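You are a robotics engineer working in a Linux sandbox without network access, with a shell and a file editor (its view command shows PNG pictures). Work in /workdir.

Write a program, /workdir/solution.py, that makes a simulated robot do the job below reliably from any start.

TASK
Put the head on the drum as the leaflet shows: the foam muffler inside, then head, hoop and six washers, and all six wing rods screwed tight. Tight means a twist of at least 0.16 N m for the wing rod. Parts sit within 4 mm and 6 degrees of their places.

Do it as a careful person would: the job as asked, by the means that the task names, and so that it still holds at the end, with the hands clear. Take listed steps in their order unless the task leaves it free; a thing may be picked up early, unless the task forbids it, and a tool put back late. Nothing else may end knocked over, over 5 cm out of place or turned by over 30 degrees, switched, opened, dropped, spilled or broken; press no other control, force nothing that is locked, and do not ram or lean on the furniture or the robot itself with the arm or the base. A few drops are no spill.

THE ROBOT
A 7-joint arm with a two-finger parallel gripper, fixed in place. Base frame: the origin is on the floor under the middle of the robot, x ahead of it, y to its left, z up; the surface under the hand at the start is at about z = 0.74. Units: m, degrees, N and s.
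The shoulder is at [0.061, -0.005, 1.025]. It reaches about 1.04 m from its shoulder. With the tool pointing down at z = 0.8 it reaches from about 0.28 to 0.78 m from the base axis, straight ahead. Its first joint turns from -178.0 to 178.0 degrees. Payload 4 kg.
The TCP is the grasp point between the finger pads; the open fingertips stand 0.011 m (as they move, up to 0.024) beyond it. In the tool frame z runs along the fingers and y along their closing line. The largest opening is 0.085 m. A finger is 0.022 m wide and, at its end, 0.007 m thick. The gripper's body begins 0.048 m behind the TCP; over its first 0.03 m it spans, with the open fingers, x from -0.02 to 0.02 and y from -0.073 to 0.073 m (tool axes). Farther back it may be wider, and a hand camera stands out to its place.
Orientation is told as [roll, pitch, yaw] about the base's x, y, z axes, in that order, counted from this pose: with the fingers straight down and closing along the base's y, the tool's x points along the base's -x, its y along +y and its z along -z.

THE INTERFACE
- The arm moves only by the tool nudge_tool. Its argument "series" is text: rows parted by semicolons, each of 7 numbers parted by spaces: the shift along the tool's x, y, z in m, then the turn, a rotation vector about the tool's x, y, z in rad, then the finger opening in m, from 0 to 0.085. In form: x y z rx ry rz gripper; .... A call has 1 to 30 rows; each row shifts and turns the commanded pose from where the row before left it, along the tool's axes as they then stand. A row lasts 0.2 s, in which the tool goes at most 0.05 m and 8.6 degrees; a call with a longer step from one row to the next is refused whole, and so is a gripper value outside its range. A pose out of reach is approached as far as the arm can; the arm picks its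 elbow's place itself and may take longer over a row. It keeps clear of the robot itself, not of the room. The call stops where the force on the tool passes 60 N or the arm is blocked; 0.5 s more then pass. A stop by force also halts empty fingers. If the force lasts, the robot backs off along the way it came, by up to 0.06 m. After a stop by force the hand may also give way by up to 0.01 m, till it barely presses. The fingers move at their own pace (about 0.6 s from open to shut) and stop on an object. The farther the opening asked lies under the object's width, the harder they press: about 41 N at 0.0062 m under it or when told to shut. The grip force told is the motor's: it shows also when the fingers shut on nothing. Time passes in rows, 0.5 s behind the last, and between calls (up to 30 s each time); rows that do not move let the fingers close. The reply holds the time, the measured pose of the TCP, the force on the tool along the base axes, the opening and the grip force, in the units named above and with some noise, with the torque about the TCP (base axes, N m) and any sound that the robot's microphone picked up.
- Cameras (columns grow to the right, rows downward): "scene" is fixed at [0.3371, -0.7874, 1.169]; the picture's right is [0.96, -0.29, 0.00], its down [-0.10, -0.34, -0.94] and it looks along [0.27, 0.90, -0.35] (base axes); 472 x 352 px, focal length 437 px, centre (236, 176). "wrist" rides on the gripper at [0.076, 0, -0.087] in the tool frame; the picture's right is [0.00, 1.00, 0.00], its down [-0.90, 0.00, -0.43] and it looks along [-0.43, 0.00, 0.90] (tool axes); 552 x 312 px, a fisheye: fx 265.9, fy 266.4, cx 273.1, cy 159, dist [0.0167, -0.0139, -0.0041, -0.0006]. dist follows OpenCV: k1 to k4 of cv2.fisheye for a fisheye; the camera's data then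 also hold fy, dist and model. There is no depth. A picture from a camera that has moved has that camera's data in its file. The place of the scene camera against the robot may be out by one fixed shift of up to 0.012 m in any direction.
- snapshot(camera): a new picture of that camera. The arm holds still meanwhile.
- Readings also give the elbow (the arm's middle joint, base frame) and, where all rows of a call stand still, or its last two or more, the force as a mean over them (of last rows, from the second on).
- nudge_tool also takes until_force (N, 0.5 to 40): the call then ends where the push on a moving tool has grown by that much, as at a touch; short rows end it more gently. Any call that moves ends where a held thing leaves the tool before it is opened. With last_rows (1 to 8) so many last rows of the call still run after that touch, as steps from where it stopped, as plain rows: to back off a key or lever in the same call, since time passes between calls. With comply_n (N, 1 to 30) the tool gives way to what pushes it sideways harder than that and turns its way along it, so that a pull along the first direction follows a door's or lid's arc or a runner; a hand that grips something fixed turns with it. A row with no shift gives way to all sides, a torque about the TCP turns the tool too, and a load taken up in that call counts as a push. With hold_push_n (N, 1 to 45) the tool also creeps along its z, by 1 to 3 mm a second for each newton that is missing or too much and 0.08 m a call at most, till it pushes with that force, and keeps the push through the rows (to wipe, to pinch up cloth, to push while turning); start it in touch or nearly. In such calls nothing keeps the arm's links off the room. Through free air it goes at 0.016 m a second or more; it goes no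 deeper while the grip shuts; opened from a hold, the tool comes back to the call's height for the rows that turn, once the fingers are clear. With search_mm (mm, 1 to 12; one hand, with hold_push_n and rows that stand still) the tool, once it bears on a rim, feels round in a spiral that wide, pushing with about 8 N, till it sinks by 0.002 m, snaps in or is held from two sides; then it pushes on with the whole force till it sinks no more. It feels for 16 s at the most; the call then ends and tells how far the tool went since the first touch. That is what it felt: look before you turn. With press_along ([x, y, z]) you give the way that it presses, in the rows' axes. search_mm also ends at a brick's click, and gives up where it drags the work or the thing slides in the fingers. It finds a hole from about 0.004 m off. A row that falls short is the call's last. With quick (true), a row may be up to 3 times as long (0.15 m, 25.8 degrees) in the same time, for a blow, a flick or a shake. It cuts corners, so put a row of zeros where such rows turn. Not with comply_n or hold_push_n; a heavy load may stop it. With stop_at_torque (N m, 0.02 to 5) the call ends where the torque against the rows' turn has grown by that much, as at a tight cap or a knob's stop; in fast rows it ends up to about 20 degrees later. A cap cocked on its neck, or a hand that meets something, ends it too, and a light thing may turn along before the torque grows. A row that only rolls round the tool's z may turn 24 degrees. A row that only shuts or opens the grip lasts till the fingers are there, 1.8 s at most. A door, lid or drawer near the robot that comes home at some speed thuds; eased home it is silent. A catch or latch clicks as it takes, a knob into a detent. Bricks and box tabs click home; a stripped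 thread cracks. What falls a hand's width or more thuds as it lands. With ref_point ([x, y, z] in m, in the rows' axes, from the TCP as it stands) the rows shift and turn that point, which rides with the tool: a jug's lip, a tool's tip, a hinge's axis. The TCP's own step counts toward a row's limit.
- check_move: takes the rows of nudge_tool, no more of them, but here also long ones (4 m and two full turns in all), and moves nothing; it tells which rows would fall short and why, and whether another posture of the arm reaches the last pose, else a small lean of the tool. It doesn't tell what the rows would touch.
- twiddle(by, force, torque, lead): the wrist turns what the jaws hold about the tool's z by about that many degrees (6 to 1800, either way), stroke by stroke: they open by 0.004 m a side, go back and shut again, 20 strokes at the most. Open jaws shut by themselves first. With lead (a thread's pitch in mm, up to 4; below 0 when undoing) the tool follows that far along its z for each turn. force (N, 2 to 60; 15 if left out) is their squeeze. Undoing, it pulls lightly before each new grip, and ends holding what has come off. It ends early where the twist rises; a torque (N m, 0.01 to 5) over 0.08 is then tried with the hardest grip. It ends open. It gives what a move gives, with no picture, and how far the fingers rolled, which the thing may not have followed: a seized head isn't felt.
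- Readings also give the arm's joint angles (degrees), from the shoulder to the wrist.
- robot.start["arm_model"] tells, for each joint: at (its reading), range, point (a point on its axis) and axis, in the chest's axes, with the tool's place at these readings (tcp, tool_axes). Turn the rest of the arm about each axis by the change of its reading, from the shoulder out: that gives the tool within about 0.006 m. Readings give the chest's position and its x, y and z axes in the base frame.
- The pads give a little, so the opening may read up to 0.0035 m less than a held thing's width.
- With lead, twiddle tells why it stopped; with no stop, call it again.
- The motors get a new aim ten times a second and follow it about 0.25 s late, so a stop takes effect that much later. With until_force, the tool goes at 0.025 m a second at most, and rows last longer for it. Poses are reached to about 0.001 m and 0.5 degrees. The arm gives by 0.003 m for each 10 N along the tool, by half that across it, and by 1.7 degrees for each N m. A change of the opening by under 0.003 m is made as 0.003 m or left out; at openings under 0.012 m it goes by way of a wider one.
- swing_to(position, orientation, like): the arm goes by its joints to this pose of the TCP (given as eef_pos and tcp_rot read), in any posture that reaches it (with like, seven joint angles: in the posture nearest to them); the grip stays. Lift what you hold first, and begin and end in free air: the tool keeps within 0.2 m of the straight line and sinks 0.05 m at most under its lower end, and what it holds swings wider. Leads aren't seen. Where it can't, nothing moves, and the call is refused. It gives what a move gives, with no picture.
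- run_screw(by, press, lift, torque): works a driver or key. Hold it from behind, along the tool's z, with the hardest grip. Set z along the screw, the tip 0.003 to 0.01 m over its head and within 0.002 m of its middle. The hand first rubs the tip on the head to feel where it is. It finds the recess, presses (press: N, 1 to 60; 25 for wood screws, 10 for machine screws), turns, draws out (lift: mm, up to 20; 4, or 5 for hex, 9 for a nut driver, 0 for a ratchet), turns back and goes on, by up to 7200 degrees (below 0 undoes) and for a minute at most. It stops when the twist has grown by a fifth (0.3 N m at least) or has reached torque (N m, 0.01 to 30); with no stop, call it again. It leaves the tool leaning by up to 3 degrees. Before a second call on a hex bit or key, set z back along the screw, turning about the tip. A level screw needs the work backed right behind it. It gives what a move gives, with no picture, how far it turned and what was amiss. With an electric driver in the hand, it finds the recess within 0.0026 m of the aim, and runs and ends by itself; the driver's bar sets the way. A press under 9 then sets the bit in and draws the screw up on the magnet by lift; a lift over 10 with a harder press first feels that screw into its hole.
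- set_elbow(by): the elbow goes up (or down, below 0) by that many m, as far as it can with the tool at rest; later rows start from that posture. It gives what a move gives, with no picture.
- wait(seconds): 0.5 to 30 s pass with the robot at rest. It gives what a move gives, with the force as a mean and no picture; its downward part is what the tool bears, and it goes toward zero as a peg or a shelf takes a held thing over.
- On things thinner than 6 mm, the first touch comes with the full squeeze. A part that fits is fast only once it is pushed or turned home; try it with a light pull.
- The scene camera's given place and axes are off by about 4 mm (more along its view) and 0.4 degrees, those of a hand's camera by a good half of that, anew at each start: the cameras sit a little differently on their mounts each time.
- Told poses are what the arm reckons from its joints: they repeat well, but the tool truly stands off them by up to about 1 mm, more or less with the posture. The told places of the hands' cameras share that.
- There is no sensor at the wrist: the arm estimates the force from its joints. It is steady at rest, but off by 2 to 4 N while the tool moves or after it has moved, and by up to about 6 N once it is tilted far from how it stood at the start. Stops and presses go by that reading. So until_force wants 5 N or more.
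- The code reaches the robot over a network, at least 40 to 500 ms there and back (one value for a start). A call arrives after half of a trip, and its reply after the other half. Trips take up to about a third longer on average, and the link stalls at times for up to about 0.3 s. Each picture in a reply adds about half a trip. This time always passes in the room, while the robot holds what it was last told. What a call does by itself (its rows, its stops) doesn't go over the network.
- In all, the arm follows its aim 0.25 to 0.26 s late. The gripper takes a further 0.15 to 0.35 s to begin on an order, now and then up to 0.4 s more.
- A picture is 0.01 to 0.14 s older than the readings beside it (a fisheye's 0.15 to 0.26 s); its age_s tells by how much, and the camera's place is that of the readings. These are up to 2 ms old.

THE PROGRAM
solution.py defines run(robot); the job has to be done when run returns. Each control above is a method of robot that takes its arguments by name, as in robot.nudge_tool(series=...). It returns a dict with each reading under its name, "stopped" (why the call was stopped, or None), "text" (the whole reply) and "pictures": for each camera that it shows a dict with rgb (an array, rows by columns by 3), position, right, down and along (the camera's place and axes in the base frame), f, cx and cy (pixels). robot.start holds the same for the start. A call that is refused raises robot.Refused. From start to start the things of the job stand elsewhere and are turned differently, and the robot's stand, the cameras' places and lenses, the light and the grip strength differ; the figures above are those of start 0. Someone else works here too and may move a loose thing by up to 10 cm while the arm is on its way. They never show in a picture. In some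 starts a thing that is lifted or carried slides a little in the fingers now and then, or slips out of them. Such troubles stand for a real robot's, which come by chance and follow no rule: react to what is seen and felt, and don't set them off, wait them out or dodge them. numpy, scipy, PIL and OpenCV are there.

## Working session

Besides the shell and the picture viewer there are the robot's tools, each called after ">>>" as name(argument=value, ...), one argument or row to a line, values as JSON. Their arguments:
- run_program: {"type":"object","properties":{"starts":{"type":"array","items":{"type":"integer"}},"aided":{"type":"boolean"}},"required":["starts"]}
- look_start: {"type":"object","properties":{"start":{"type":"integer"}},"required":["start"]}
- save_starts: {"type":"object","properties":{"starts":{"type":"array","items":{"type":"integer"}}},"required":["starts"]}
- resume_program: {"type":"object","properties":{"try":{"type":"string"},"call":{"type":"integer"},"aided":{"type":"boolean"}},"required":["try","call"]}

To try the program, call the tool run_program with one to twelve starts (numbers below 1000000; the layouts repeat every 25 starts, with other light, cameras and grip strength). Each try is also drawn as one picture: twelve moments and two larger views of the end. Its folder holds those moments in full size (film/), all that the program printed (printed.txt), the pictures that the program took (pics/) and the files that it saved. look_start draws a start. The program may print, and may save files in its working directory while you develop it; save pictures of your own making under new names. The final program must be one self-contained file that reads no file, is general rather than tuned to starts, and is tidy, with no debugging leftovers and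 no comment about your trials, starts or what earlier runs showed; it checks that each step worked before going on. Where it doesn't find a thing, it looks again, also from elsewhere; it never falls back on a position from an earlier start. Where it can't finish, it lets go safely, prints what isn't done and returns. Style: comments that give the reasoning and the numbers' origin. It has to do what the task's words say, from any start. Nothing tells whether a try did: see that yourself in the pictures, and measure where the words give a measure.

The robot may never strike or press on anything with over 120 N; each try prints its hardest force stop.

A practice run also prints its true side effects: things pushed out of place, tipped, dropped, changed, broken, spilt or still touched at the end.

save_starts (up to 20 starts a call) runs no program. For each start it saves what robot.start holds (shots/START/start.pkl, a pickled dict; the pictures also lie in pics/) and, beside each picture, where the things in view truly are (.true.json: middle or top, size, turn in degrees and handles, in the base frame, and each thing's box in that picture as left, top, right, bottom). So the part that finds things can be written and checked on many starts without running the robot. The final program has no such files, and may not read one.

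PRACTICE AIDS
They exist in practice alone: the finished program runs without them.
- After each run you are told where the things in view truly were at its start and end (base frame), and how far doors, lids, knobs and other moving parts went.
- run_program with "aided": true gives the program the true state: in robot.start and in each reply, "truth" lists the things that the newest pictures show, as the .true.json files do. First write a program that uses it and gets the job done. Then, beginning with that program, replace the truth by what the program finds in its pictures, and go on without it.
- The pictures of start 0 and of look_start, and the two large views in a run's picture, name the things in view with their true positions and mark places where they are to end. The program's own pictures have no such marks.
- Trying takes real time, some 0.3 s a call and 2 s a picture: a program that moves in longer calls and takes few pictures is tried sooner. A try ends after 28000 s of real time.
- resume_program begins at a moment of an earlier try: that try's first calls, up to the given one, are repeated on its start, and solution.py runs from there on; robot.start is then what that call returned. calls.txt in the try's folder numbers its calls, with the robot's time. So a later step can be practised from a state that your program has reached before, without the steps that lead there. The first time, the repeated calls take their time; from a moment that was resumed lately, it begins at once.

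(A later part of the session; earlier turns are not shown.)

```bash
cd /workdir && wc -l src/*.py exp/hooks.py && cat src/n_fasten.py
```

```text
   187 src/a_core.py
   101 src/b_solid.py
   218 src/c_arm.py
   157 src/d_view.py
    60 src/e_board.py
   149 src/f_fit.py
   149 src/g_rods.py
   214 src/h_things.py
   190 src/i_plan.py
   337 src/j_bench.py
   126 src/k_hand.py
   174 src/l_rack.py
   242 src/m_parts.py
   305 src/n_fasten.py
    33 src/o_run.py
    88 exp/hooks.py
  2730 total


# ---------------------------------------------------------------------------- the washers

class Washers:
    ON_STRIP, ON_EAR = Board.STRIP_TOP + 0.0045, EAR_TOP + 0.0045      # heights of a washer's middle

    def __init__(self, hand):
        self.hand, self.bench, self.arm = hand, hand.bench, hand.arm
        self.seats = list(range(6))         # of the strip, where a washer may still be
        self.lost_at = None

    def inspect(self, k):
        """Looks at ear k. Tells whether it is "bare" or has a washer that is "seated" or "askew", and where."""
        bench = self.bench
        for attempt in range(3):
            ear = at(bench.ears()[k], self.ON_EAR)
            view = bench.look_at_lug(k, ear[2], other_way=attempt == 1)
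            washer, level = washer_near(view, ear)
            if washer is None:
                place, share = bench.sight(view, EAR, bench.hoop, k)
                EARLOG(bench, k, place, share, None)
                if share > 0.5:
                    return "bare", at(place, self.ON_EAR)
            else:
                EARLOG(bench, k, washer, level, ear)
                if level and np.linalg.norm(washer - ear) < 0.005:
                    return "seated", washer
            if attempt == 1:
                bench.locate_drum()
        if washer is None:
            raise Failed("an ear of the hoop is not in sight")
        return "askew", washer

    def upright_hold(self, p):
        """A hold from straight above, if can be with the tool turned as it is. The fingertips stop 2.5 mm over
        what the washer's body rests on."""
        tcp, balls = p + UP * (tip_reach(0.016) - 0.002), np.array([[0, 0, 0, 0.011]])
        for yaws in ([bearing(-self.arm.aim_R[:, 0])], bearing(p) + 180 + np.arange(-90, 91, 30)):
            holds = [(0, Hold(tcp, tool(yaw), 0.016, 0.03, UP, p, tool(yaw), balls, 0.012, 0.0025)) for yaw in yaws]
            for hold in ranked(holds, self.bench.solids(), self.arm, 0.002):
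                return hold
        return None

    def turn_stray(self, washer):
        """Stands a stray washer on free table or, if no hold allows that, lays it there; tells where."""
        bench, arm = self.bench, self.arm
        places = sorted(bench.free_places(0.05), key=lambda place: place[0] + 30 * np.linalg.norm(place[1] - washer.p))
        holds = list(islice(small_holds(washer, (ROUND_SIDE, HEIGHT), bench.fixed(), bench.loose(), arm, True), 10))
        for standing, hold in product((True, False), holds):
            across = np.cross(hold.R[:, 1], UP)
            # The corner of a leaning pad may reach lower than the washer, which then has a little way to fall.
            poses = [(cost + 7000 * fall, at(p, TABLE + 0.008 + fall), turn(UP, yaw) @ turn_onto(washer.axis, axis) @ washer.R)
                     for axis in ([-UP] if standing else [across, -across, heading(bearing(washer.axis))])
                     for (cost, p), yaw, fall in product(places[:3], range(0, 360, 30), (0, 0.003, 0.006, 0.009))]
            k = best_placing(hold, poses, bench.solids(), arm, 0.0)
            if k is not None:
                LOG('PLAN washer', standing, hold.width, 'lean %.0f' % angle(hold.R[:, 2], -UP), poses[k][1])
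                self.hand.take(hold)
                self.hand.lay_down(poses[k][1:])
                return poses[k][1]
        raise Failed("a washer can't be got at")

    def take_stray(self, guess):
        """Takes a washer that has left its place, after standing it on its stem if need be."""
        bench = self.bench
        known = [*bench.washers.values()] + [at(bench.board.washer_seats[k], self.ON_STRIP) for k in self.seats]
        for _ in range(5):
            washer = bench.locate_washer(guess, known)
            hold = angle(washer.axis, -UP) < 15 and self.upright_hold(washer.p)
            if hold:
                return self.hand.take(hold, lift=0.05)
            guess = self.turn_stray(washer)
        raise Mishap("a washer doesn't stay on its stem")

    def take_next(self):
        """Takes the next washer from the strip or, when that is empty, from where one was lost."""
        bench = self.bench
        while self.seats:
            seat = at(bench.board.washer_seats[self.seats.pop(0)], self.ON_STRIP)
            p, level = washer_near(bench.look_down(seat), seat)
            if p is not None:
                WASHLOG(p)
                hold = level and self.upright_hold(p)
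                return self.hand.take(hold, lift=0.05) if hold else self.take_stray(p)
        self.take_stray(self.lost_at)

    def put_in(self, ear, R):
        """Feels the held washer's stem, 3 mm long, into the ear's hole, which leaves it under 1 mm of play."""
        p, R = self.hand.hold.tool_pose(ear - 0.0005 * UP, R)
        self.bench.go(p + UP * 0.02, R)
        if not self.hand.feel_in(p, R, [np.zeros(3), *ring(0.0012, n=5), *ring(0.0024, n=8)], 0.007, 0.0022):
            raise Mishap("a washer didn't go into its ear")
        self.hand.let_go(0.026)

    def seat(self, k):
        """Sees to it that a washer sits in ear k, and notes just where."""
        bench = self.bench
        for _ in range(8):
            with self.hand.mending():
                bench.washers.pop(k, None)
                state, p = self.inspect(k)
                if state == "seated":
                    bench.washers[k] = p
                    return
                ear = p if state == "bare" else at(bench.ears()[k], self.ON_EAR)
                outward = bearing(ear - bench.hoop[0])
                R = min((tool(outward), tool(outward + 180)), key=lambda R: turn_between(R, self.arm.aim_R))
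                if state == "askew":
                    self.take_stray(p)
                else:
                    self.take_next()
                self.put_in(ear, R)
                continue
            self.seats, self.lost_at = list(range(6)), self.hand.whereabouts(self.lost_at)      # put back, or lost
        raise Failed("a washer doesn't sit in its ear")


# ---------------------------------------------------------------------------- screwing the rods in

class Screwing:
    THREAD = 0.809      # where a rod's tip meets the thread; six turns of 1 mm later it is tight
    TIGHT = 0.26        # N m: the 0.16 asked for, and several times the noise of the reading
    WIDE = 0.042        # the opening in which the fingers pass round a wing

    def __init__(self, hand, racking, washers):
        self.hand, self.racking, self.washers, self.bench, self.arm = hand, racking, washers, hand.bench, hand.arm
        self.turns = {}         # that each rod has made, by the number of its lug
        self.caught = set()     # the lugs whose rods have withstood a pull

    def next_rod(self):
        """Looks at the racked rod nearest to the drum; if there is none, all rods are sought and racked anew."""
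        bench = self.bench
        for attempt in range(3):
            for old in bench.racked():
                rod = bench.check_hole(old.hole, [bearing(old.R[:, 0]), bearing(-old.R[:, 0])])
                if rod is not None:
                    bench.rods.remove(rod)
                    return rod
            if attempt < 2:
                bench.locate_drum()
                self.racking.rack_all()
        raise Failed("a rod is missing")

    def insert(self, k):
        """Takes a rod from the rack and puts it through washer k into the lug."""
        bench, arm, hand = self.bench, self.arm, self.hand
        rod = self.next_rod()
        solids, seat = bench.solids(), bench.washers[k]
        place = at(seat, LUG_TOP + 0.004 + Rod.TIP)
        poses = [(0, place, frame(-UP, heading(bearing(seat) + yaw))) for yaw in range(0, 360, 15)]
        for hold in islice(small_holds(rod, (FLATS, ENDS), bench.fixed(), bench.loose(), arm, True), 12):
            i = best_placing(hold, poses, solids, arm, 0.002)
            if i is not None:
                break
        else:
            raise Failed("a rod in the rack can't be got at")
        PLAN(rod, hold, k, poses[i][1:])
        try:
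            hand.take(hold, lift=0.055)
        except Mishap:
            bench.rods.append(rod)
            raise
        p, R = hold.tool_pose(*poses[i][1:])
        bench.go(p + UP * 0.035, R)
        # A rod that gives in the fingers swings about their closing line, so its tip is felt for across that.
        across = unit(np.cross(R[:, 1], UP))
        if not hand.feel_in(p, R, np.outer([0, 0.004, -0.004, 0.008, -0.008], across), 0.028, 0.008):
            raise Mishap("a rod didn't go through its washer")
        # The hoop is still loose for the first rod, and can swing about that for the second: it comes along.
        drag = at(bench.lugs()[k] - seat, 0) * (len(self.caught) < 2)
        for other in self.caught:
            pinned = unit(at(bench.screwed[other].p - seat, 0))
            drag = drag - (drag @ pinned) * pinned
        LOG('   drag', (drag * 1000).round(1))
        p = at(arm.aim_p + drag, p[2])
        arm.move(p, step=0.001)
        # Now the tip is 4 mm over the lug's top and 7 mm over the thread. On the top, the rod would topple.
        if not hand.feel_in(p - UP * 0.011, R, [np.zeros(3), *ring(0.0015, n=5), *ring(0.003, n=8)], 0.011, 0.0054):
            raise Mishap("a rod didn't go into its lug")
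        place = hold.thing_pose(arm.aim_p, R)[0]
        hand.open(self.WIDE)
        bench.screwed[k], self.turns[k] = Rod(at(place, self.THREAD + Rod.TIP), poses[i][2]), 0.0

    def find_wing(self, k):
        """Looks at rod k again, for the drum shifts a little when a rod comes tight. False if it is gone."""
        bench = self.bench
        for attempt in range(3):
            if attempt == 2:
                bench.locate_drum()
            place = bench.screwed[k].p
            rod = wing_near(bench.look_at_lug(k, place[2], other_way=attempt == 1), place)
            WINGLOG(bench, k, rod)
            if rod is not None:
                bench.screwed[k] = rod
                return True
        if k not in self.caught:
            del bench.screwed[k]
        return k in self.caught

    def at_wing(self, k):
        """The TCP's place with the tool upright and the pads over all of the wing."""
        return self.bench.screwed[k].p + UP * (tip_reach(0.007) - 0.006)

    def take_wing(self, k):
        """Takes rod k by its wing's flats, with the tool upright and turned as far back as it can be in a
        stroke; tells by how much it can then turn on."""
        bench, arm = self.bench, self.arm
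        rod, p = bench.screwed[k], self.at_wing(k)
        middle = bearing(rod.p) + 180       # of the strokes; there the last joint is in the middle of its range
        back = wrap(bearing(rod.R[:, 0]) - middle - 10, 180) + 10
        if np.linalg.norm(arm.p - p) > 0.006 or angle(arm.R[:, 2], -UP) > 2:
            if np.linalg.norm(arm.p - p) < 0.03:
                arm.shift(UP * 0.035, step=0.012)
            arm.grip = self.WIDE
            bench.go(p + UP * 0.04, tool(middle))
            arm.move(p, step=0.008, until_force=9)
            arm.report_trouble()
        arm.roll(wrap(bearing(-arm.aim_R[:, 0]) - middle) - back)
        arm.refine(at_most=2)
        arm.move(p, tool(middle + back))
        if not 0.004 < arm.set_grip(0) < (0.016 if self.turns[k] > 5.8 else 0.01):     # a tight wing may stay aslant
            ST(arm, 'no wing')
            self.hand.let_go(self.WIDE)
            raise Mishap("the fingers missed a wing")
        return back + 90

    def twist(self):
        """The torque about the upright, as a mean at rest."""
        self.arm.rest(1.0)
        return self.arm.reply["ft_torque"][2]

    def stroke(self, k):
        """Turns rod k by up to half a turn, and keeps hold of it. True if it met with resistance."""
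        bench, arm = self.bench, self.arm
        left, resists = self.take_wing(k), False
        while left > 1 and not resists:
            # The thread ends hard. Lest the drum turn or the wing pry the fingers off, that is neared in slow steps.
            by, before = min(left, max((5.93 - self.turns[k]) * 360, 23)), arm.aim_R
            arm.roll(by, by / 360000, 15 if self.turns[k] + by / 360 < 5.94 else 6, stop_at_torque=0.35)
            self.turns[k] += (wrap(bearing(before[:, 0]) - bearing(arm.aim_R[:, 0]) - 100) + 100) / 360
            left, resists = left - by, arm.stopped or arm.opening > 0.0078
        bench.screwed[k] = Rod(at(bench.screwed[k].p, self.THREAD + Rod.TIP - min(self.turns[k], 6) / 1000),
                               frame(-UP, arm.aim_R[:, 1]))
        return resists

    def screw(self, k, turns):
        """Turns rod k till it has made that many turns in all, or is tight. True if it is."""
        arm = self.arm
        for _ in range(24):
            if self.turns[k] >= turns:
                break
            loaded = self.twist() if self.stroke(k) else None
            ST(arm, 'turns %.2f off %s' % (self.turns[k], ((arm.p - self.at_wing(k)) * 1000).round(1))) if loaded is not None or turns - self.turns[k] < .1 else 0
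            arm.set_grip(self.WIDE)
            # The reading has an offset, which shows once the fingers are open.
            if loaded is not None and TWIST(loaded, self.twist()) > self.TIGHT:
                return True
        return False

    def withstands_pull(self, k):
        """Pulls by 2.5 mm, which is 8 N if the thread holds: not quite enough to tip the drum."""
        arm = self.arm
        self.take_wing(k)
        arm.rest()
        height, force = arm.p[2], arm.force[2]
        arm.shift(UP * 0.0025, step=0.001)
        arm.rest()
        rise, pull = arm.p[2] - height, force - arm.force[2]
        LOG('      pull rise %.1f force %.1f' % (rise * 1000, pull))
        arm.shift(-UP * 0.0025, step=0.001)
        return rise < 0.0017 or pull > 3.5

    def start(self, k):
        """Sees to it that a rod is in lug k and that its thread has caught."""
        bench, arm = self.bench, self.arm
        for _ in range(6):
            with self.hand.mending():
                if k not in bench.screwed or not self.find_wing(k):
                    self.washers.seat(k)
                    self.insert(k)
                self.screw(k, self.turns[k] + 1.8)
                if self.withstands_pull(k):
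                    self.caught.add(k)
                    if len(self.caught) == 2:
                        bench.hoop = at(bench.shell[0], EAR_TOP), bench.shell[1]
                    self.hand.let_go(self.WIDE)
                    return
                arm.follow([(arm.aim_p, arm.aim_R)] * 3, hold_push_n=8, search_mm=5)
                ST(arm, 'searched ' + arm.reply['text'][-300:])
                bench.screwed[k], self.turns[k] = Rod(at(arm.p, self.THREAD + Rod.TIP), bench.screwed[k].R), 0.0
                self.hand.let_go(self.WIDE)
        raise Failed("a rod doesn't catch in its lug")

    def tighten(self, k):
        for _ in range(4):
            with self.hand.mending():
                if k not in self.caught or not self.find_wing(k):
                    self.start(k)
                tight = self.screw(k, max(self.turns[k], 6) + 2)
                self.hand.let_go(self.WIDE)
                if tight:
                    return
                self.caught.discard(k)
        raise Failed("a rod is not tight")
```

```bash
cd /workdir && cat src/k_hand.py && cat exp/hooks.py
```

```text
# ---------------------------------------------------------------------------- taking and putting down

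class Hand:
    """Takes things, lets go of them, and gets clear after a mishap."""

    def __init__(self, bench):
        self.bench, self.arm = bench, bench.arm
        self.hold = self.lost_at = None

    def grip(self, hold):
        """Comes in along the hold's way and shuts the fingers; a mishap if they don't find the thing."""
        arm, bench = self.arm, self.bench
        arm.grip = hold.opening
        bench.go(hold.p + hold.way * 0.05, hold.R)
        arm.move(hold.p + hold.way * 0.012, step=0.015, until_force=12)
        if not arm.stopped:
            arm.refine()
            # Heights are known to a millimetre or two, so a hold that reaches to the floor feels for it.
            floor = clearance(hold.p, hold.R, hand_shape(hold.width)[TIP_CORNERS], bench.board.solids)
            feel = floor < 0.002 and hold.way[2] > 0.5
            last = [(hold.p + UP * 0.003, hold.R), (hold.p - UP * (floor + 0.004), hold.R)] if feel else [(hold.p, hold.R)]
            arm.follow(last, step=0.002 if feel else 0.004, until_force=6 if feel else 9)
            ST(arm, 'down floor %.4f off %s' % (floor, (arm.p - hold.p).round(4)))
            if feel and arm.stopped:
                arm.shift(UP * (floor + tip_reach(hold.width) - tip_reach(hold.opening)))
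        if np.linalg.norm(arm.p - hold.p) < 0.007:
            arm.set_grip(hold.squeeze)
            ST(arm, 'shut')
            if self.has(hold):
                self.hold, arm.load = hold, hold.load()
                return
        self.let_go(hold.opening, hold.way)
        raise Mishap("the fingers missed a thing")

    def has(self, hold):
        arm = self.arm
        if hold.squeeze > 0.02:     # foam yields to the opening asked, and shows only by its force
            return arm.reply["grasp_force"] > 1.5
        return arm.opening > 0.0015 and abs(arm.opening - hold.width) < hold.slack

    def take(self, hold, lift=0.07):
        """Grips a thing and lifts it."""
        arm = self.arm
        self.grip(hold)
        out = hold.p + (hold.way if hold.way[2] > 0.5 else UP) * 0.05
        arm.follow([(out, hold.R), (out + UP * (lift - 0.05), hold.R)], step=0.012)
        ST(arm, 'lifted')
        arm.report_trouble()
        self.check()

    def check(self):
        if not self.has(self.hold):
            raise Mishap("a thing slipped from the fingers")

    def open(self, opening):
        self.arm.set_grip(opening)
        self.hold, self.arm.load = None, np.zeros((0, 4))

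    def let_go(self, opening, way=UP):
        self.open(opening)
        self.arm.shift(way * 0.05, step=0.012)

    def lay_down(self, pose, opening=None):
        """Brings the held thing down to a pose, or as far as it goes, and lets go."""
        p, R = self.hold.tool_pose(*pose)
        self.bench.go(p + UP * 0.03, R)
        self.check()
        self.arm.move(p, step=0.005, until_force=6)
        self.let_go(opening or self.hold.opening)

    def feel_in(self, p, R, offsets, over, within):
        """Lowers the held thing toward a hole, from so far over the tool's place p and at each of the offsets
        in turn, till it gets within so much of that place. True if it does."""
        arm = self.arm
        for offset in offsets:
            arm.move(p + offset + UP * over, R, step=0.004)
            arm.report_trouble()
            arm.refine()
            arm.move(p + offset, step=0.0015, until_force=6)
            ST(arm, 'probe %s short %.4f' % ((offset * 1000).round(1), arm.p[2] - p[2]))
            self.check()
            if arm.p[2] < p[2] + within:
                return True
            arm.move(at(arm.aim_p, p[2] + over))
        return False

    def get_clear(self):
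        """Puts back what is still in the fingers, and lifts the hand."""
        arm, hold = self.arm, self.hold
        arm.rest()
        arm.rebase()
        if hold is not None and self.has(hold):
            try:
                self.bench.go(hold.p + UP * 0.06, hold.R)
                arm.move(hold.p - UP * 0.002, step=0.005, until_force=6)
            except Failed:
                arm.move(at(arm.p, TABLE), step=0.005, until_force=6)
            self.let_go(hold.opening, hold.way)
        self.open(max(arm.opening + 0.006, 0.03))
        arm.move(arm.raised(arm.p, arm.R, arm.q, 0.93)[0], step=0.02)

    def whereabouts(self, guess):
        """Where to look for the thing of the last try: at the guess, unless it was lost on the way."""
        return guess if self.lost_at is None else at(self.lost_at, 0.785)

    @contextmanager
    def mending(self):
        """Runs one try at a step, and gets clear if it ends in a mishap. If a thing was lost, it notes where."""
        self.lost_at = None
        try:
            yield
        except Mishap as mishap:
            LOG('MISHAP', mishap, 't', self.arm.reply['clock'])
            if self.hold is not None and not self.has(self.hold):
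                self.lost_at = self.hold.thing_pose(self.arm.p, self.arm.R)[0]
                DROPPED(self.bench)
            self.get_clear()

    def persist(self, step):
        """Runs a step, and begins it anew after a mishap that it doesn't mend by itself."""
        for _ in range(3):
            with self.mending():
                return step()
        raise Failed("the arm is hindered again and again")

import pickle,time as _t
np.set_printoptions(precision=4, suppress=True, linewidth=200)
def LOG(*x):
    with open('log.txt','a') as f: print(*x,file=f)
def ST(a,tag=''):
    LOG('  ',tag,'| p',a.p,'err',((a.p-a.aim_p)*1000).round(1),'F',a.force,'op',a.opening,a.reply['grasp_force'],'q',a.q.round().astype(int),'t',a.reply['clock'], ('STOP '+a.stopped[:70]) if a.stopped else '', a.reply.get('sound',''))
NS=[0]; TRUTH=[]; LIMIT=[3600]
def KEEP(b,rep):
    a=b.arm; NS[0]+=1
    if a.reply['clock']>LIMIT[0]: raise KeyError('watchdog')
    pickle.dump(dict(pic=rep['pictures']['wrist'],p=a.p,R=a.R,q=a.q,truth=rep.get('truth'),opening=a.opening,mount=b.mount,gain=b.gain,
        board=b.board and (*b.board.origin[:2],b.board.yaw),shell=b.shell,head=b.head,hoop=b.hoop,muffler=b.muffler,t=a.reply['clock']),open('shot_%03d.pkl'%NS[0],'wb'))
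    TRUTH.append(rep.get('truth') or [])
def TRUE(name,near=None,n=1):
    ts=[t for T in TRUTH[:-n-1:-1] for t in T if name in t['name']]
    if not ts: return None
    return ts[0] if near is None else min(ts,key=lambda t:round(float(np.linalg.norm(np.array(t['centre'])-near)),3))
def SHOW(b,tag,rods=None):
    LOG(tag,'shot',NS[0],'t',b.arm.reply['clock'],'cpu %.0f'%_t.process_time())
    for rod in (b.rods if rods is None else rods)+REJ:
        c=rod.p+rod.axis*.0255; t=TRUE('rod',c,3 if rods is not None else 25)
        if any(rod is r for r in REJ) and rod.share<.3: continue
        LOG('     ','REJ' if any(rod is r for r in REJ) else 'rod',(b.board.local(c)*1000).round().astype(int),'hole',rod.hole,'tilt %.0f m %.0f s %.2f'%(angle(-rod.axis,UP),rod.merit,rod.share),
            t and 'err %s tilt %d yaw %.0f'%(((c-t['centre'])*1000).round(1),t['tilt'],wrap(bearing(rod.R[:,0])-t['yaw'],180)))
    REJ.clear()
REJ=[]
def REJECT(rod,ok):
    if not ok: REJ.append(rod)
def PLAN(rod,hold,k,pose):
    p,R=hold.tool_pose(*pose)
    LOG('PLAN w',hold.width,'lean %.0f theta %.0f cam %.1f'%(angle(hold.R[:,2],-UP),angle(hold.R[:,2],rod.axis),hold.R[:,0]@rod.axis),'way',hold.way.round(1),'inner',hold.inner_p,'hole',k,'heading %.0f'%(bearing(R[:,2])),'crowded'*int(hold.crowded),'cpu %.0f'%_t.process_time())
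def TRUE_ROD(b,hold):
    rod=Rod(*hold.thing_pose(b.arm.p,b.arm.R)); c=rod.p+rod.axis*.0255; t=TRUE('rod',c)
    if t: LOG('      in hand shot',NS[0],'true-model',((t['centre']-c)*1000).round(1),'tilt %d/%.0f'%(t['tilt'],angle(-rod.axis,UP)))
MID=dict(head=-.0065,hoop=.001,muffler=0,washer=-.0015,shell=-.021)
def CMP(name,p,R,n=1,period=60):
    c=p+MID[name]*(R[:,2] if name!='washer' else UP); t=TRUE(name,c,n)
    return t and 'true-model %s tilt %s/%.1f yaw %.1f'%(((t['centre']-c)*1000).round(1),t.get('tilt'),angle(R[:,2],UP),wrap(t.get('yaw',0)+90-bearing(R[:,0]),period))
def TRUE_HELD(b,hold,name,snap=True):
    if 'truth' not in b.robot.start: return
    if snap: b.picture()
    LOG('      in hand shot',NS[0],name,CMP(name,*hold.thing_pose(b.arm.p,b.arm.R)))
def ROUND(b,shape,pose,views):
    name={DRUM:'hoop',SHELL:'shell',HOOP:'hoop',HEAD:'head'}[shape]
    p,R,share=fit(views,shape,*pose,FREE,(4,3,2,2))
    LOG('  located',name,'shot',NS[0],b.board.local(pose[0]),CMP(name,*pose,2),'| free %.2f'%share,((p-pose[0])*1000).round(1),'tilt %.1f'%angle(R[:,2],UP))
def MUFF(b,pose): LOG('  muffler shot',NS[0],b.board.local(pose[0]),'off centre',((pose[0]-b.shell[0])*1000).round(1),CMP('muffler',*pose,3))
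def EARLOG(b,k,p,share,ear):
    t=TRUE('hoop'); e=None
    if t: e=min(np.array(t['centre'])+six()@turn(UP,t['yaw']+90).T,key=lambda e:np.linalg.norm(e-p))
    w=TRUE('washer',p)
    LOG('  ear',k,'shot',NS[0],'bare' if ear is None else 'washer-ear %s'%((p-ear)*1000).round(1)[:2],'%.2f'%share,'true ear-model',t and ((e-p)*1000).round(1)[:2],w and np.linalg.norm(w['centre']-p)<.03 and ('true washer',((w['centre']-p)*1000).round(1),w['tilt']))
def LUGLOG(b,near,far,c,s):
    t=TRUE('shell')
    LOG('  lugs shot',NS[0],'%.2f %.2f'%(c,s),'near',((near-b.lugs()[3])*1000).round(1),'far',((far-b.lugs()[0])*1000).round(1),'dist %.1f'%(np.linalg.norm(far-near)*1000),t and ('true-model',((t['centre']-(near+far)/2)*1000).round(1)[:2],round(wrap(t['yaw']+90-bearing(far-near),60),1)))
def WINGLOG(b,k,rod):
    old=b.screwed[k]; t=TRUE('rod',old.p); s=TRUE('shell')
    LOG('  wing',k,'shot',NS[0],rod and 'moved %s %.0f'%(((rod.p-old.p)*1000).round(1)[:2],wrap(bearing(rod.R[:,0])-bearing(old.R[:,0]),180)),t and ('true',((t['centre']-(rod or old).p)*1000).round(1)[:2],t['centre'][2],t['tilt']),s and ('shell',s['centre'],s['yaw']))
def DROPPED(b):
    rep=b.robot.snapshot(camera='scene'); LOG('   DROPPED',b.arm.p,[(t['name'],t['centre'],t.get('tilt')) for t in rep.get('truth',[])])
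def LAYOUT(robot):
    import json
    mine=sorted(tuple(t['centre']) for t in robot.start.get('truth',[]))
    def score(n):
        th=[t['centre'] for c in ('wrist','scene') for t in json.load(open('/workdir/shots/%d/pics/000_%s.true.json'%(n,c)))['things']]
        return sum(min(np.linalg.norm(np.array(th)-m,axis=1))<.002 for m in mine)
    return max(range(25),key=score) if mine else None
def WASHLOG(p): LOG('  washer shot',NS[0],CMP('washer',p,np.eye(3)))
def ROWS(a,end,leeway,detour):
    up=a.kin.with_elbow_up(end)
    if leeway>25 or np.abs(up-a.q)[3:].max()>25 or (abs(M_[1][2])>25 and len(ELB)<12):
        if abs(M_[1][2])>25: ELB.append(1)
        LOG('   rows',leeway,detour,'gave',M_[1].round(),'plan',end.round(),'elbow',a.q.round(),'plan',up.round(),'%.1fs'%(a.reply['clock']-M_[0]))
ELB=[]
def NOWAY(a,p,R,solids):
    LOG('   NOWAY',a.q.round(),p,[g.round() for g in a.postures(p,R)])
    try: pickle.dump(dict(q=a.q,aim=(a.aim_p,a.aim_R),p=p,R=R,load=a.load,grip=a.grip,solids=[(type(s).__name__,s.__dict__) for s in solids]),open('noway_%d.pkl'%NS[0],'wb'))
    except Exception: pass
M_=[0,0]
def MARK(a): M_[:]=a.reply['clock'],a.q
def SWUNG(a,goal): LOG("   SWING %s -> %s %.0fs goal %s" % (M_[1].round(), a.q.round(), a.reply['clock'] - M_[0], goal.round()))
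def TWIST(a,b): LOG('      twist',a,b); return abs(a-b)
def STRAY(b,w):
    t=TRUE('washer',w.p,3); LOG('  stray shot',NS[0],b.board.local(w.p),'tilt %.0f'%angle(w.axis,-UP),t and ('true',((t['centre']-w.p-.0015*w.axis)*1000).round(1),t['tilt']))
def STEP(b,n): LOG('=====',n,'t',b.arm.reply['clock'],'cpu %.0f'%_t.process_time())
def TRACE(b):
    import traceback; LOG(traceback.format_exc()); STEP(b,'FAILED')
```

```bash
cd /workdir && cat src/c_arm.py && cat src/l_rack.py && cat src/o_run.py
```

```text
# ---------------------------------------------------------------------------- the arm

class Arm:
    """Moves the tool to poses given in the base frame."""

    def __init__(self, robot):
        self.robot = robot
        self.kin = Kinematics(robot.start)
        self.read(robot.start)
        self.grip = min(self.opening, 0.085)
        self.load = np.zeros((0, 4))        # what the hand holds, as balls in the tool frame
        self.rebase()

    def read(self, reply):
        self.reply = reply
        self.p = np.array(reply["eef_pos"], float)
        self.R = Rotation.from_euler("xyz", reply["tcp_rot"], degrees=True).as_matrix() @ DOWN
        self.q = np.array(reply["joint angles"], float)
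        self.force = np.array(reply["wrist_force"], float)
        self.opening = reply["opening"]
        self.stopped = reply["stopped"]
        return reply

    def rebase(self):
        """Rows count from the commanded pose, which is not told: take the measured one for it."""
        self.aim_p, self.aim_R, self.samples = self.p, self.R, 1

    def refine(self, at_most=4):
        """In free air the arm comes to rest within about 0.7 mm of its commanded pose, now on this
        side and now on that, so a running mean of the readings finds that pose."""
        self.samples = min(self.samples + 1, at_most)
        spin = Rotation.from_matrix(self.aim_R.T @ self.R).as_rotvec()
        self.aim_p = self.aim_p + (self.p - self.aim_p) / self.samples
        self.aim_R = self.aim_R @ Rotation.from_rotvec(spin / self.samples).as_matrix()

    def send(self, rows, **options):
        for i in range(0, len(rows), 30):
            series = "; ".join(" ".join("%.6f" % x for x in row) for row in rows[i:i + 30])
            self.read(self.robot.nudge_tool(series=series, **options))
            if self.stopped:
                break

    def rows(self, poses, step=0.045, twist=8.0):
        """Straight legs through the poses, cut into rows of at most this step (m) and twist (degrees)."""
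        rows, p0, R0 = [], self.aim_p, self.aim_R
        for p, R in poses:
            shift, spin = p - p0, Rotation.from_matrix(R0.T @ R).as_rotvec()
            n = int(np.ceil(max(np.linalg.norm(shift) / step, np.degrees(np.linalg.norm(spin)) / twist, 1)))
            for i in range(n):
                axes = R0 @ Rotation.from_rotvec(spin * i / n).as_matrix()
                rows.append([*(axes.T @ shift / n), *(spin / n), self.grip])
            p0, R0 = p, R
        return rows

    def follow(self, poses, step=0.045, twist=8.0, **options):
        """Goes through the poses; True if nothing stopped it."""
        self.send(self.rows(poses, step, twist), **options)
        self.aim_p, self.aim_R = poses[-1]
        if self.stopped or "hold_push_n" in options:
            self.rebase()
        return not self.stopped

    def move(self, p, R=None, **options):
        return self.follow([(np.array(p, float), self.aim_R if R is None else R)], **options)

    def shift(self, by, **options):
        return self.move(self.aim_p + by, **options)

    def roll(self, degrees, advance=0.0, twist=23.0, **options):
        """Turns about the tool's z by rows of at most this twist, and goes so far along it."""
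        n = int(abs(degrees) / twist) + 1
        self.send([[0, 0, advance / n, 0, 0, np.radians(degrees) / n, self.grip]] * n, **options)
        self.aim_p, self.aim_R = self.aim_p + advance * self.aim_R[:, 2], self.aim_R @ turn(UP, degrees)
        if self.stopped:
            self.rebase()

    def rest(self, seconds=0.5):
        self.read(self.robot.wait(seconds=seconds))

    def set_grip(self, opening):
        self.grip = float(np.clip(opening, 0, 0.085))
        self.send([[0, 0, 0, 0, 0, 0, self.grip]])
        return self.opening

    def arrived(self):
        return np.linalg.norm(self.p - self.aim_p) < 0.004 and turn_between(self.R, self.aim_R) < 2.5

    def strain(self, q, start=None):
        """What it costs to go to a posture, from the present one or another: a change of the wrist's bend
        costs extra, for it takes a swing."""
        start = self.q if start is None else start
        return 0.2 * np.abs(q - start).max() + 20 * (q[5] * start[5] < 0) + self.kin.awkward(q)

    def postures(self, p, R):
        """The postures that have a pose in comfortable reach, best first."""
        return sorted([q for q in self.kin.postures(p, R) if self.kin.margin(q) > 6], key=self.strain)

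    def reaches(self, p, R):
        return bool(self.postures(p, R))

    def raised(self, p, R, q, height):
        """The pose lifted to that height, and drawn in toward the shoulder or pushed out from it if reach
        calls for that, with its posture."""
        inward = unit(at(self.kin.points[1] - p, 0))
        for draw in sorted(np.arange(-0.1, 0.2, 0.02), key=abs):
            there = at(p, max(height, p[2])) + inward * draw
            posture = self.kin.solve(there, R, q)
            if posture is not None and self.kin.margin(posture) > min(3, self.kin.margin(q) - 1):
                return there, posture
        return p, q

    def sweep(self, first, last, level=False):
        """The poses that the tool takes when all joints go evenly from one posture to another. With `level`
        it only turns that way, and its TCP keeps to an even arc about the base."""
        (r0, a0, z0), (r1, a1, z1) = [(np.hypot(*p[:2]), bearing(p), p[2])
                                      for p in (self.kin.forward(q)[0] for q in (first, last))]

        def pose(t):
            p, R = self.kin.forward(first + (last - first) * t)[:2]
            return (r0 + (r1 - r0) * t) * heading(a0 + (a1 - a0) * t) + UP * (z0 + (z1 - z0) * t) if level else p, R

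        poses = [pose(t) for t in np.linspace(0, 1, 41)]
        step, twist = (0.03, 5.5) if len(self.load) else (0.042, 7.6)
        pace = np.cumsum([0] + [max(np.linalg.norm(p - o) / step, turn_between(R, O) / twist)
                                for (o, O), (p, R) in zip(poses, poses[1:])])
        return [pose(t) for t in np.interp(np.linspace(0, pace[-1], int(pace[-1]) + 2), pace, np.linspace(0, 1, 41))]

    def route(self, p, R, goal, solids, lowest, level=False, detour=False):
        """Up, and across to over a posture at the first height that is clear of the solids: the poses on the
        way and the last one's posture; None if no height is clear. On the detour, the wrist changes its bend in
        the plane of the arm, which is the only way that rows surely take it through being straight."""
        balls = np.vstack([hand_shape(round(max(self.grip, self.opening), 3)), self.load])
        lowest = max(lowest, p[2], self.aim_p[2])
        for height in [lowest] + [h for h in (0.87, 0.90, 0.93, 0.97, 1.01, 1.06, 1.12) if h > lowest + 0.01]:
            up, first = self.raised(self.aim_p, self.aim_R, self.q, height)
            over, last = self.raised(p, R, goal, height)
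            stops = [first] + [q * [1, 1, 0, 1, 0, 1, 1] for q in (first, last) if detour] + [last]
            across = [pose for leg in zip(stops, stops[1:]) for pose in self.sweep(*leg, level)[1:]]
            if clearance(*map(np.array, zip(*across)), balls, solids).min() > 0.015:
                return [(up, self.aim_R)] + across[:-1] + [(over, R)], last
        return None

    def comes_well(self, q, p, R, goal, leeway):
        """Whether rows go on from a posture to the pose, and end not much more awkwardly than the goal."""
        end = None if q is None else self.kin.track(q, [(p, R)])
        return end is not None and self.kin.awkward(end) < self.kin.awkward(goal) + leeway

    def by_rows(self, p, R, goals, solids, leeway, detour=False):
        """Goes to over a pose by rows, if they lead to a good posture. Turns of the tool make the elbow
        swing out, so it is raised again. True if all that came out as foreseen."""
        for goal, level in product(goals, (True, False)):
            route = self.route(p, R, goal, solids, TABLE, level, detour)
            end = route and self.kin.track(self.q, route[0])
            if end is not None and self.comes_well(self.kin.with_elbow_up(end), p, R, goal, leeway):
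                self.follow(route[0])
                self.report_trouble()
                MARK(self)
                if abs(self.q[2]) > 25:
                    self.read(self.robot.set_elbow(by=0.3))
                ROWS(self, end, leeway, detour)
                return self.comes_well(self.q, p, R, goal, leeway + 30)
        return False

    def by_swing(self, p, R, goals, solids):
        """Goes to over a pose by the joints, in legs so short that the tool strays and sinks less than swing_to
        allows, for then it takes the straight way. False if that is refused."""
        def direct(first, last):
            way = np.array([pose[0] for pose in self.sweep(first, last)])
            return min(way[0, 2], way[-1, 2]) - way[:, 2].min() < 0.03 and \
                np.linalg.norm(way - np.linspace(way[0], way[-1], len(way)), axis=1).max() < 0.12

        for goal in goals[:2]:
            route = self.route(p, R, goal, solids, 0.97)
            if route is None:
                continue
            MARK(self)
            self.move(*route[0][0])
            self.report_trouble()
            legs = next((n for n in range(1, 8) if all(map(direct, np.linspace(self.q, route[1], n + 1),
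                                                           np.linspace(self.q, route[1], n + 1)[1:]))), 8)
            stops = np.linspace(self.q, route[1], legs + 1)[1:]
            with suppress(self.robot.Refused):
                for q, (there, axes) in zip(stops, [self.kin.forward(q)[:2] for q in stops[:-1]] + route[0][-1:]):
                    angles = Rotation.from_matrix(axes @ DOWN.T @ turn([0, 1, 0], 0.001)).as_euler("xyz", degrees=True)
                    self.read(self.robot.swing_to(position=there.tolist(), orientation=angles.tolist(), like=q.tolist()))
                    self.aim_p, self.aim_R, self.samples = there, axes, 4
                    self.report_trouble()
                SWUNG(self, goal)
                return self.comes_well(self.q, p, R, goal, 100)
            LOG('   REFUSED', self.q.round(), goal.round())
        return False

    def travel(self, p, R, solids):
        """Goes to a pose over the solids: by rows, which keep lowest, else by a swing, else in a poorer posture."""
        p = np.array(p, float)
        goals = self.postures(p, R)[:4]
        if not goals:
            raise Mishap("a place is out of reach")
        if not (self.by_rows(p, R, goals, solids, 25) or self.by_swing(p, R, goals, solids)
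                or self.by_rows(p, R, goals, solids, 70) or self.by_rows(p, R, goals, solids, 70, detour=True)
                or self.by_rows(p, R, goals, solids, 300)):
            NOWAY(self, p, R, solids)
            raise Mishap("there is no way to a place")
        self.refine()
        if np.linalg.norm(p - self.aim_p) > 1e-4:
            self.move(p, R)
            self.report_trouble()
            self.refine()
        if not self.arrived():
            self.rebase()
            raise Mishap("the arm fell short of a place")

    def report_trouble(self):
        if self.stopped:
            self.rebase()
            raise Mishap("the move was stopped: " + self.stopped)


# ---------------------------------------------------------------------------- standing the rods in the rack

class Racking:
    """The rods lie about, but can be screwed in only when held from above. So each is taken with the tool
    leaning toward its tip, turned upright and stood in the rack. One that lies badly for that is first
    laid down elsewhere."""
    DEPTH = 0.016       # how far into its hole a rod is put before it is let slide home

    def __init__(self, hand):
        self.hand, self.bench, self.arm = hand, hand.bench, hand.arm

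    def hole_poses(self, holes):
        """Poses of a rod put into these holes, each with a cost: far holes are a last resort, and rods
        that still lie by a hole would be harder to get at."""
        bench, poses = self.bench, []
        for k in holes:
            hole = bench.board.rack_holes[k]
            cost = 30 * (not self.arm.reaches(hole + UP * 0.09, tool(bearing(hole) + 180)))
            cost += sum(12 for rod in bench.rods if rod.hole is None and np.linalg.norm((rod.p - hole)[:2]) < 0.06)
            poses += [(cost, hole + UP * (Rod.TIP - self.DEPTH), frame(-UP, heading(yaw)))
                      for yaw in range(0, 360, 15)]
        return poses

    def table_poses(self, rod):
        """Poses of the rod laid on free table with its tip pointing away from the robot."""
        poses, flat = [], at(rod.axis, 0) + 1e-6
        level = turn_onto(rod.axis, 0.8 * unit(flat) + 0.2 * rod.axis) @ rod.R
        for cost, p in self.bench.free_places(0.06):
            for yaw in (-60, -35, 35, 60):
                R = turn(UP, bearing(p) + yaw - bearing(level[:, 2])) @ level
                low = clearance(p, R, Rod.BALLS, [])
                poses.append((cost + 30 * np.linalg.norm(p - rod.p), p + UP * (0.003 - low), R))
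        return poses

    def plan(self, rod, force):
        """A hold on the rod, the hole to put it in (None for the table) and its pose there; or None. Only
        with `force` may the fingers push other rods aside."""
        bench, arm = self.bench, self.arm
        rods, bench.rods = bench.rods, [other for other in bench.rods if other is not rod]
        fixed, loose = bench.fixed(), bench.loose()
        holes = [k for k in range(6) if all(other.hole != k for other in rods)]
        ways = (((ENDS, FLATS), True, self.hole_poses(holes), 0.003),
                ((ENDS, FLATS, SHANK, LENGTH), False, self.table_poses(rod), -0.001))
        bench.rods = rods
        for faces, upright, poses, least_gap in ways:
            for hold in islice(small_holds(rod, faces, fixed, loose, arm, upright), 8):
                k = None if hold.crowded and not force else best_placing(hold, poses, fixed + loose, arm, least_gap)
                if k is not None:
                    return hold, holes[k // 24] if upright else None, poses[k][1:]
        return None

    def stand(self, k, pose):
        """Brings the held rod over hole k, looks at its tip and the hole, and puts it in. The camera can't
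        tell how far off the tip is, so that way is felt out. False if the hole isn't found."""
        arm, bench, hold = self.arm, self.bench, self.hand.hold
        p, R = hold.tool_pose(*pose)
        bench.go(p + UP * (self.DEPTH + 0.008), R)
        view = bench.picture()
        rod = Rod(*hold.thing_pose(arm.p, arm.R))
        place, axes, share = fit([view], Rod.STEM_SHAPE, rod.p, rod.R, [0.0007] * 3 + [3] * 3, (8, 5, 3, 2, 2))
        tip = Rod(place, axes).tip if share > 0.4 else rod.tip
        hole = bench.board.rack_holes[k]
        seen, _, clear = fit([view], HOLE, hole, np.eye(3), [0.001] * 3 + [0] * 3, (5, 3, 2))
        miss = at((seen if clear > 0.6 else hole) - tip, 0)
        LOG('   hover share %.2f tip moved %s hole %.2f moved %s miss %s' % (share, (tip - rod.tip).round(4), clear, (seen - hole).round(4), miss.round(4)))
        TRUE_ROD(bench, hold)
        ahead = unit(at(hole - view.origin, 0))
        offsets = [(x * ahead + y * np.cross(UP, ahead)) / 1000 for x, y in
                   ((0, 0), (-2.6, 0), (2.6, 0), *product((-1.3, 1.3), (-2.2, 2.2)), (-5.2, 0), (5.2, 0))]
        return self.hand.feel_in(at(arm.p + miss, p[2]), R, offsets, self.DEPTH + 0.004, self.DEPTH / 2)

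    def move(self, rod, hold, k, pose):
        hand, bench = self.hand, self.bench
        PLAN(rod, hold, k, pose)
        bench.rods.remove(rod)
        try:
            hand.take(hold)
        except Mishap:
            bench.rods.append(rod)
            raise
        if k is not None and self.stand(k, pose):
            hand.let_go(hold.opening)
            if bench.check_hole(k) is None:
                bench.expect_rod(bench.board.rack_holes[k])
            return
        if k is not None:
            self.arm.shift(UP * 0.03)
            poses = self.table_poses(rod)
            k = best_placing(hold, poses, bench.solids(), self.arm, -0.001)
            if k is None:
                raise Mishap("there is no room to lay a rod down")
            pose = poses[k][1:]
        hand.lay_down(pose)
        bench.rods.append(Rod(*pose))

    def drag(self, rod):
        """Lays the shut fingertips on the wing of a rod that no hold suits, and draws it toward more room."""
        bench, arm, hand = self.bench, self.arm, hand_shape(0.0)
        bench.rods.remove(rod)
        fixed, loose = bench.fixed(), bench.loose()
        bench.rods.append(rod)
        wing = rod.p + Rod.WING[:, :3] @ rod.R.T
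        top = wing[wing[:, 2] > wing[:, 2].max() - 0.003].mean(0) + UP * 0.0015
        around = rod.p + 0.015 * rod.axis + np.vstack([ring(r, z) for r in (0.02, 0.035, 0.05) for z in (0, 0.02)])
        options = []
        for way in map(heading, range(0, 360, 15)):
            path = np.outer([0, 0.01, 0.02, 0.035], way)
            scrape = clearance(rod.p + path + UP * 0.002, rod.R, Rod.BALLS, fixed)
            if scrape.min() < min(scrape[0], 0) - 0.001:
                continue
            crowding = np.mean(gaps((around + path[-1])[:, None], -0.002, fixed + loose) < 0)
            cost = 300 * crowding + 300 * abs(np.hypot(*(top + path[-1])[:2]) - 0.55)
            for lean, yaw, off in product((0, 15, 30), range(0, 360, 30), (0, 0.004, 0.007)):
                R = turn(np.cross(top, UP), lean) @ tool(bearing(way) + yaw)
                tips = hand[TIP_CORNERS, :3] @ R.T
                p = top + off * way - tips[tips[:, 2] < tips[:, 2].min() + 0.002].mean(0)
                options.append((cost + lean + 1500 * off + 8 * (yaw % 90 > 0), p, R, path))
        options = sorted(options, key=lambda option: option[0])
        for solids, (_, p, R, path) in product((fixed + loose, fixed), options):
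            way = p + np.vstack([path - UP * 0.002, np.outer([0.02, 0.04], UP)])
            if clearance(way, R, hand, solids).min() > 0.001 and arm.reaches(p, R) and arm.reaches(way[-1], R):
                break
        else:
            return
        LOG('PLAN drag', bench.board.local(top), 'way %.0f lean %.0f' % (wrap(bearing(path[-1]) - bench.board.yaw), angle(R[:, 2], -UP)), 'cpu %.0f' % _t.process_time())
        arm.set_grip(0)
        bench.go(p + UP * 0.04, R)
        if arm.move(p + UP * 0.008, step=0.008, until_force=9):
            arm.move(p - UP * 0.005, step=0.0015, until_force=6)
        ST(arm, 'on wing %.4f' % (arm.p[2] - p[2]))
        # After a touch the hand barely presses; 1.5 mm more is 5 N.
        arm.follow([(arm.aim_p + step - UP * 0.0015, R) for step in path], step=0.004, until_force=18)
        ST(arm, 'dragged')
        arm.shift(UP * 0.04, step=0.012)
        bench.rods.remove(rod)
        bench.expect_rod(rod.p + path[-2])

    def run(self, force, least=375):
        """Racks the loose rods that can be got at and have that score, those nearest to the rack first, while
        it is empty."""
        bench, passed = self.bench, []
        for _ in range(20):
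            waiting = [rod for rod in bench.rods if rod.hole is None
                       and all(np.linalg.norm(rod.p - p) > 0.012 for p in passed)]
            if not waiting:
                return
            rod = min(waiting, key=lambda rod: bench.board.rack.distance(rod.p))
            with self.hand.mending():
                rod = bench.study(rod.p + 0.012 * rod.axis, least)
                plan = rod and self.plan(rod, force)
                if plan:
                    self.move(rod, *plan)
                elif rod:
                    LOG('no plan', bench.board.local(rod.p))
                    passed.append(rod.p)
                    if force and all(np.linalg.norm(rod.p - p) > 0.004 for p in passed[:-1]):
                        self.drag(rod)
            if self.hand.lost_at is not None:
                bench.expect_rod(at(self.hand.lost_at, Board.TOP))

    def rack_all(self):
        """Goes on till pictures have shown a rod in the rack for each lug that has none."""
        bench = self.bench
        for attempt, least in enumerate((375, 330, 300, 275, 250)):
            if attempt:
                bench.survey()
                if len(bench.rods) + len(bench.screwed) < 6:
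                    bench.survey(wide=True)
            for force in (False, True):
                self.run(force, least)
                if len(bench.standing()) >= 6:
                    return


# ---------------------------------------------------------------------------- the job

def run(robot):
    bench = Bench(robot)
    hand = Hand(bench)
    racking, washers = Racking(hand), Washers(hand)
    parts, screwing = BigParts(hand, racking), Screwing(hand, racking, washers)
    crosswise = (3, 0, 2, 5, 1, 4)      # opposite rods in turn draw the hoop down evenly
    steps = [("finding the parts", bench.first_look),
             ("the muffler", parts.muffler_in),
             ("the head", parts.head_on),
             ("standing the rods in their rack", racking.rack_all),
             ("drawing the drum within reach", parts.draw_drum),
             ("measuring the lugs", bench.measure_lugs),
             ("the hoop", parts.hoop_on),
             *[(f"washer {k + 1}", partial(washers.seat, k)) for k in range(6)],
             *[(f"starting rod {k + 1}", partial(screwing.start, k)) for k in crosswise],
             *[(f"tightening rod {k + 1}", partial(screwing.tighten, k)) for k in crosswise],
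             ("pushing the drum back", parts.drum_back)]
    try:
        while steps:
            STEP(bench, steps[0][0])
            hand.persist(steps[0][1])
            steps.pop(0)
        print("The head is on the drum, and all six rods are tight.")
        STEP(bench, 'DONE')
    except Exception as trouble:        # whatever the cause, nothing is to be left hanging in the fingers
        TRACE(bench)
        print(f"Stopped because {trouble}. Not done: {', '.join(name for name, _ in steps)}.")
        with suppress(Failed, robot.Refused):
            hand.get_clear()
```

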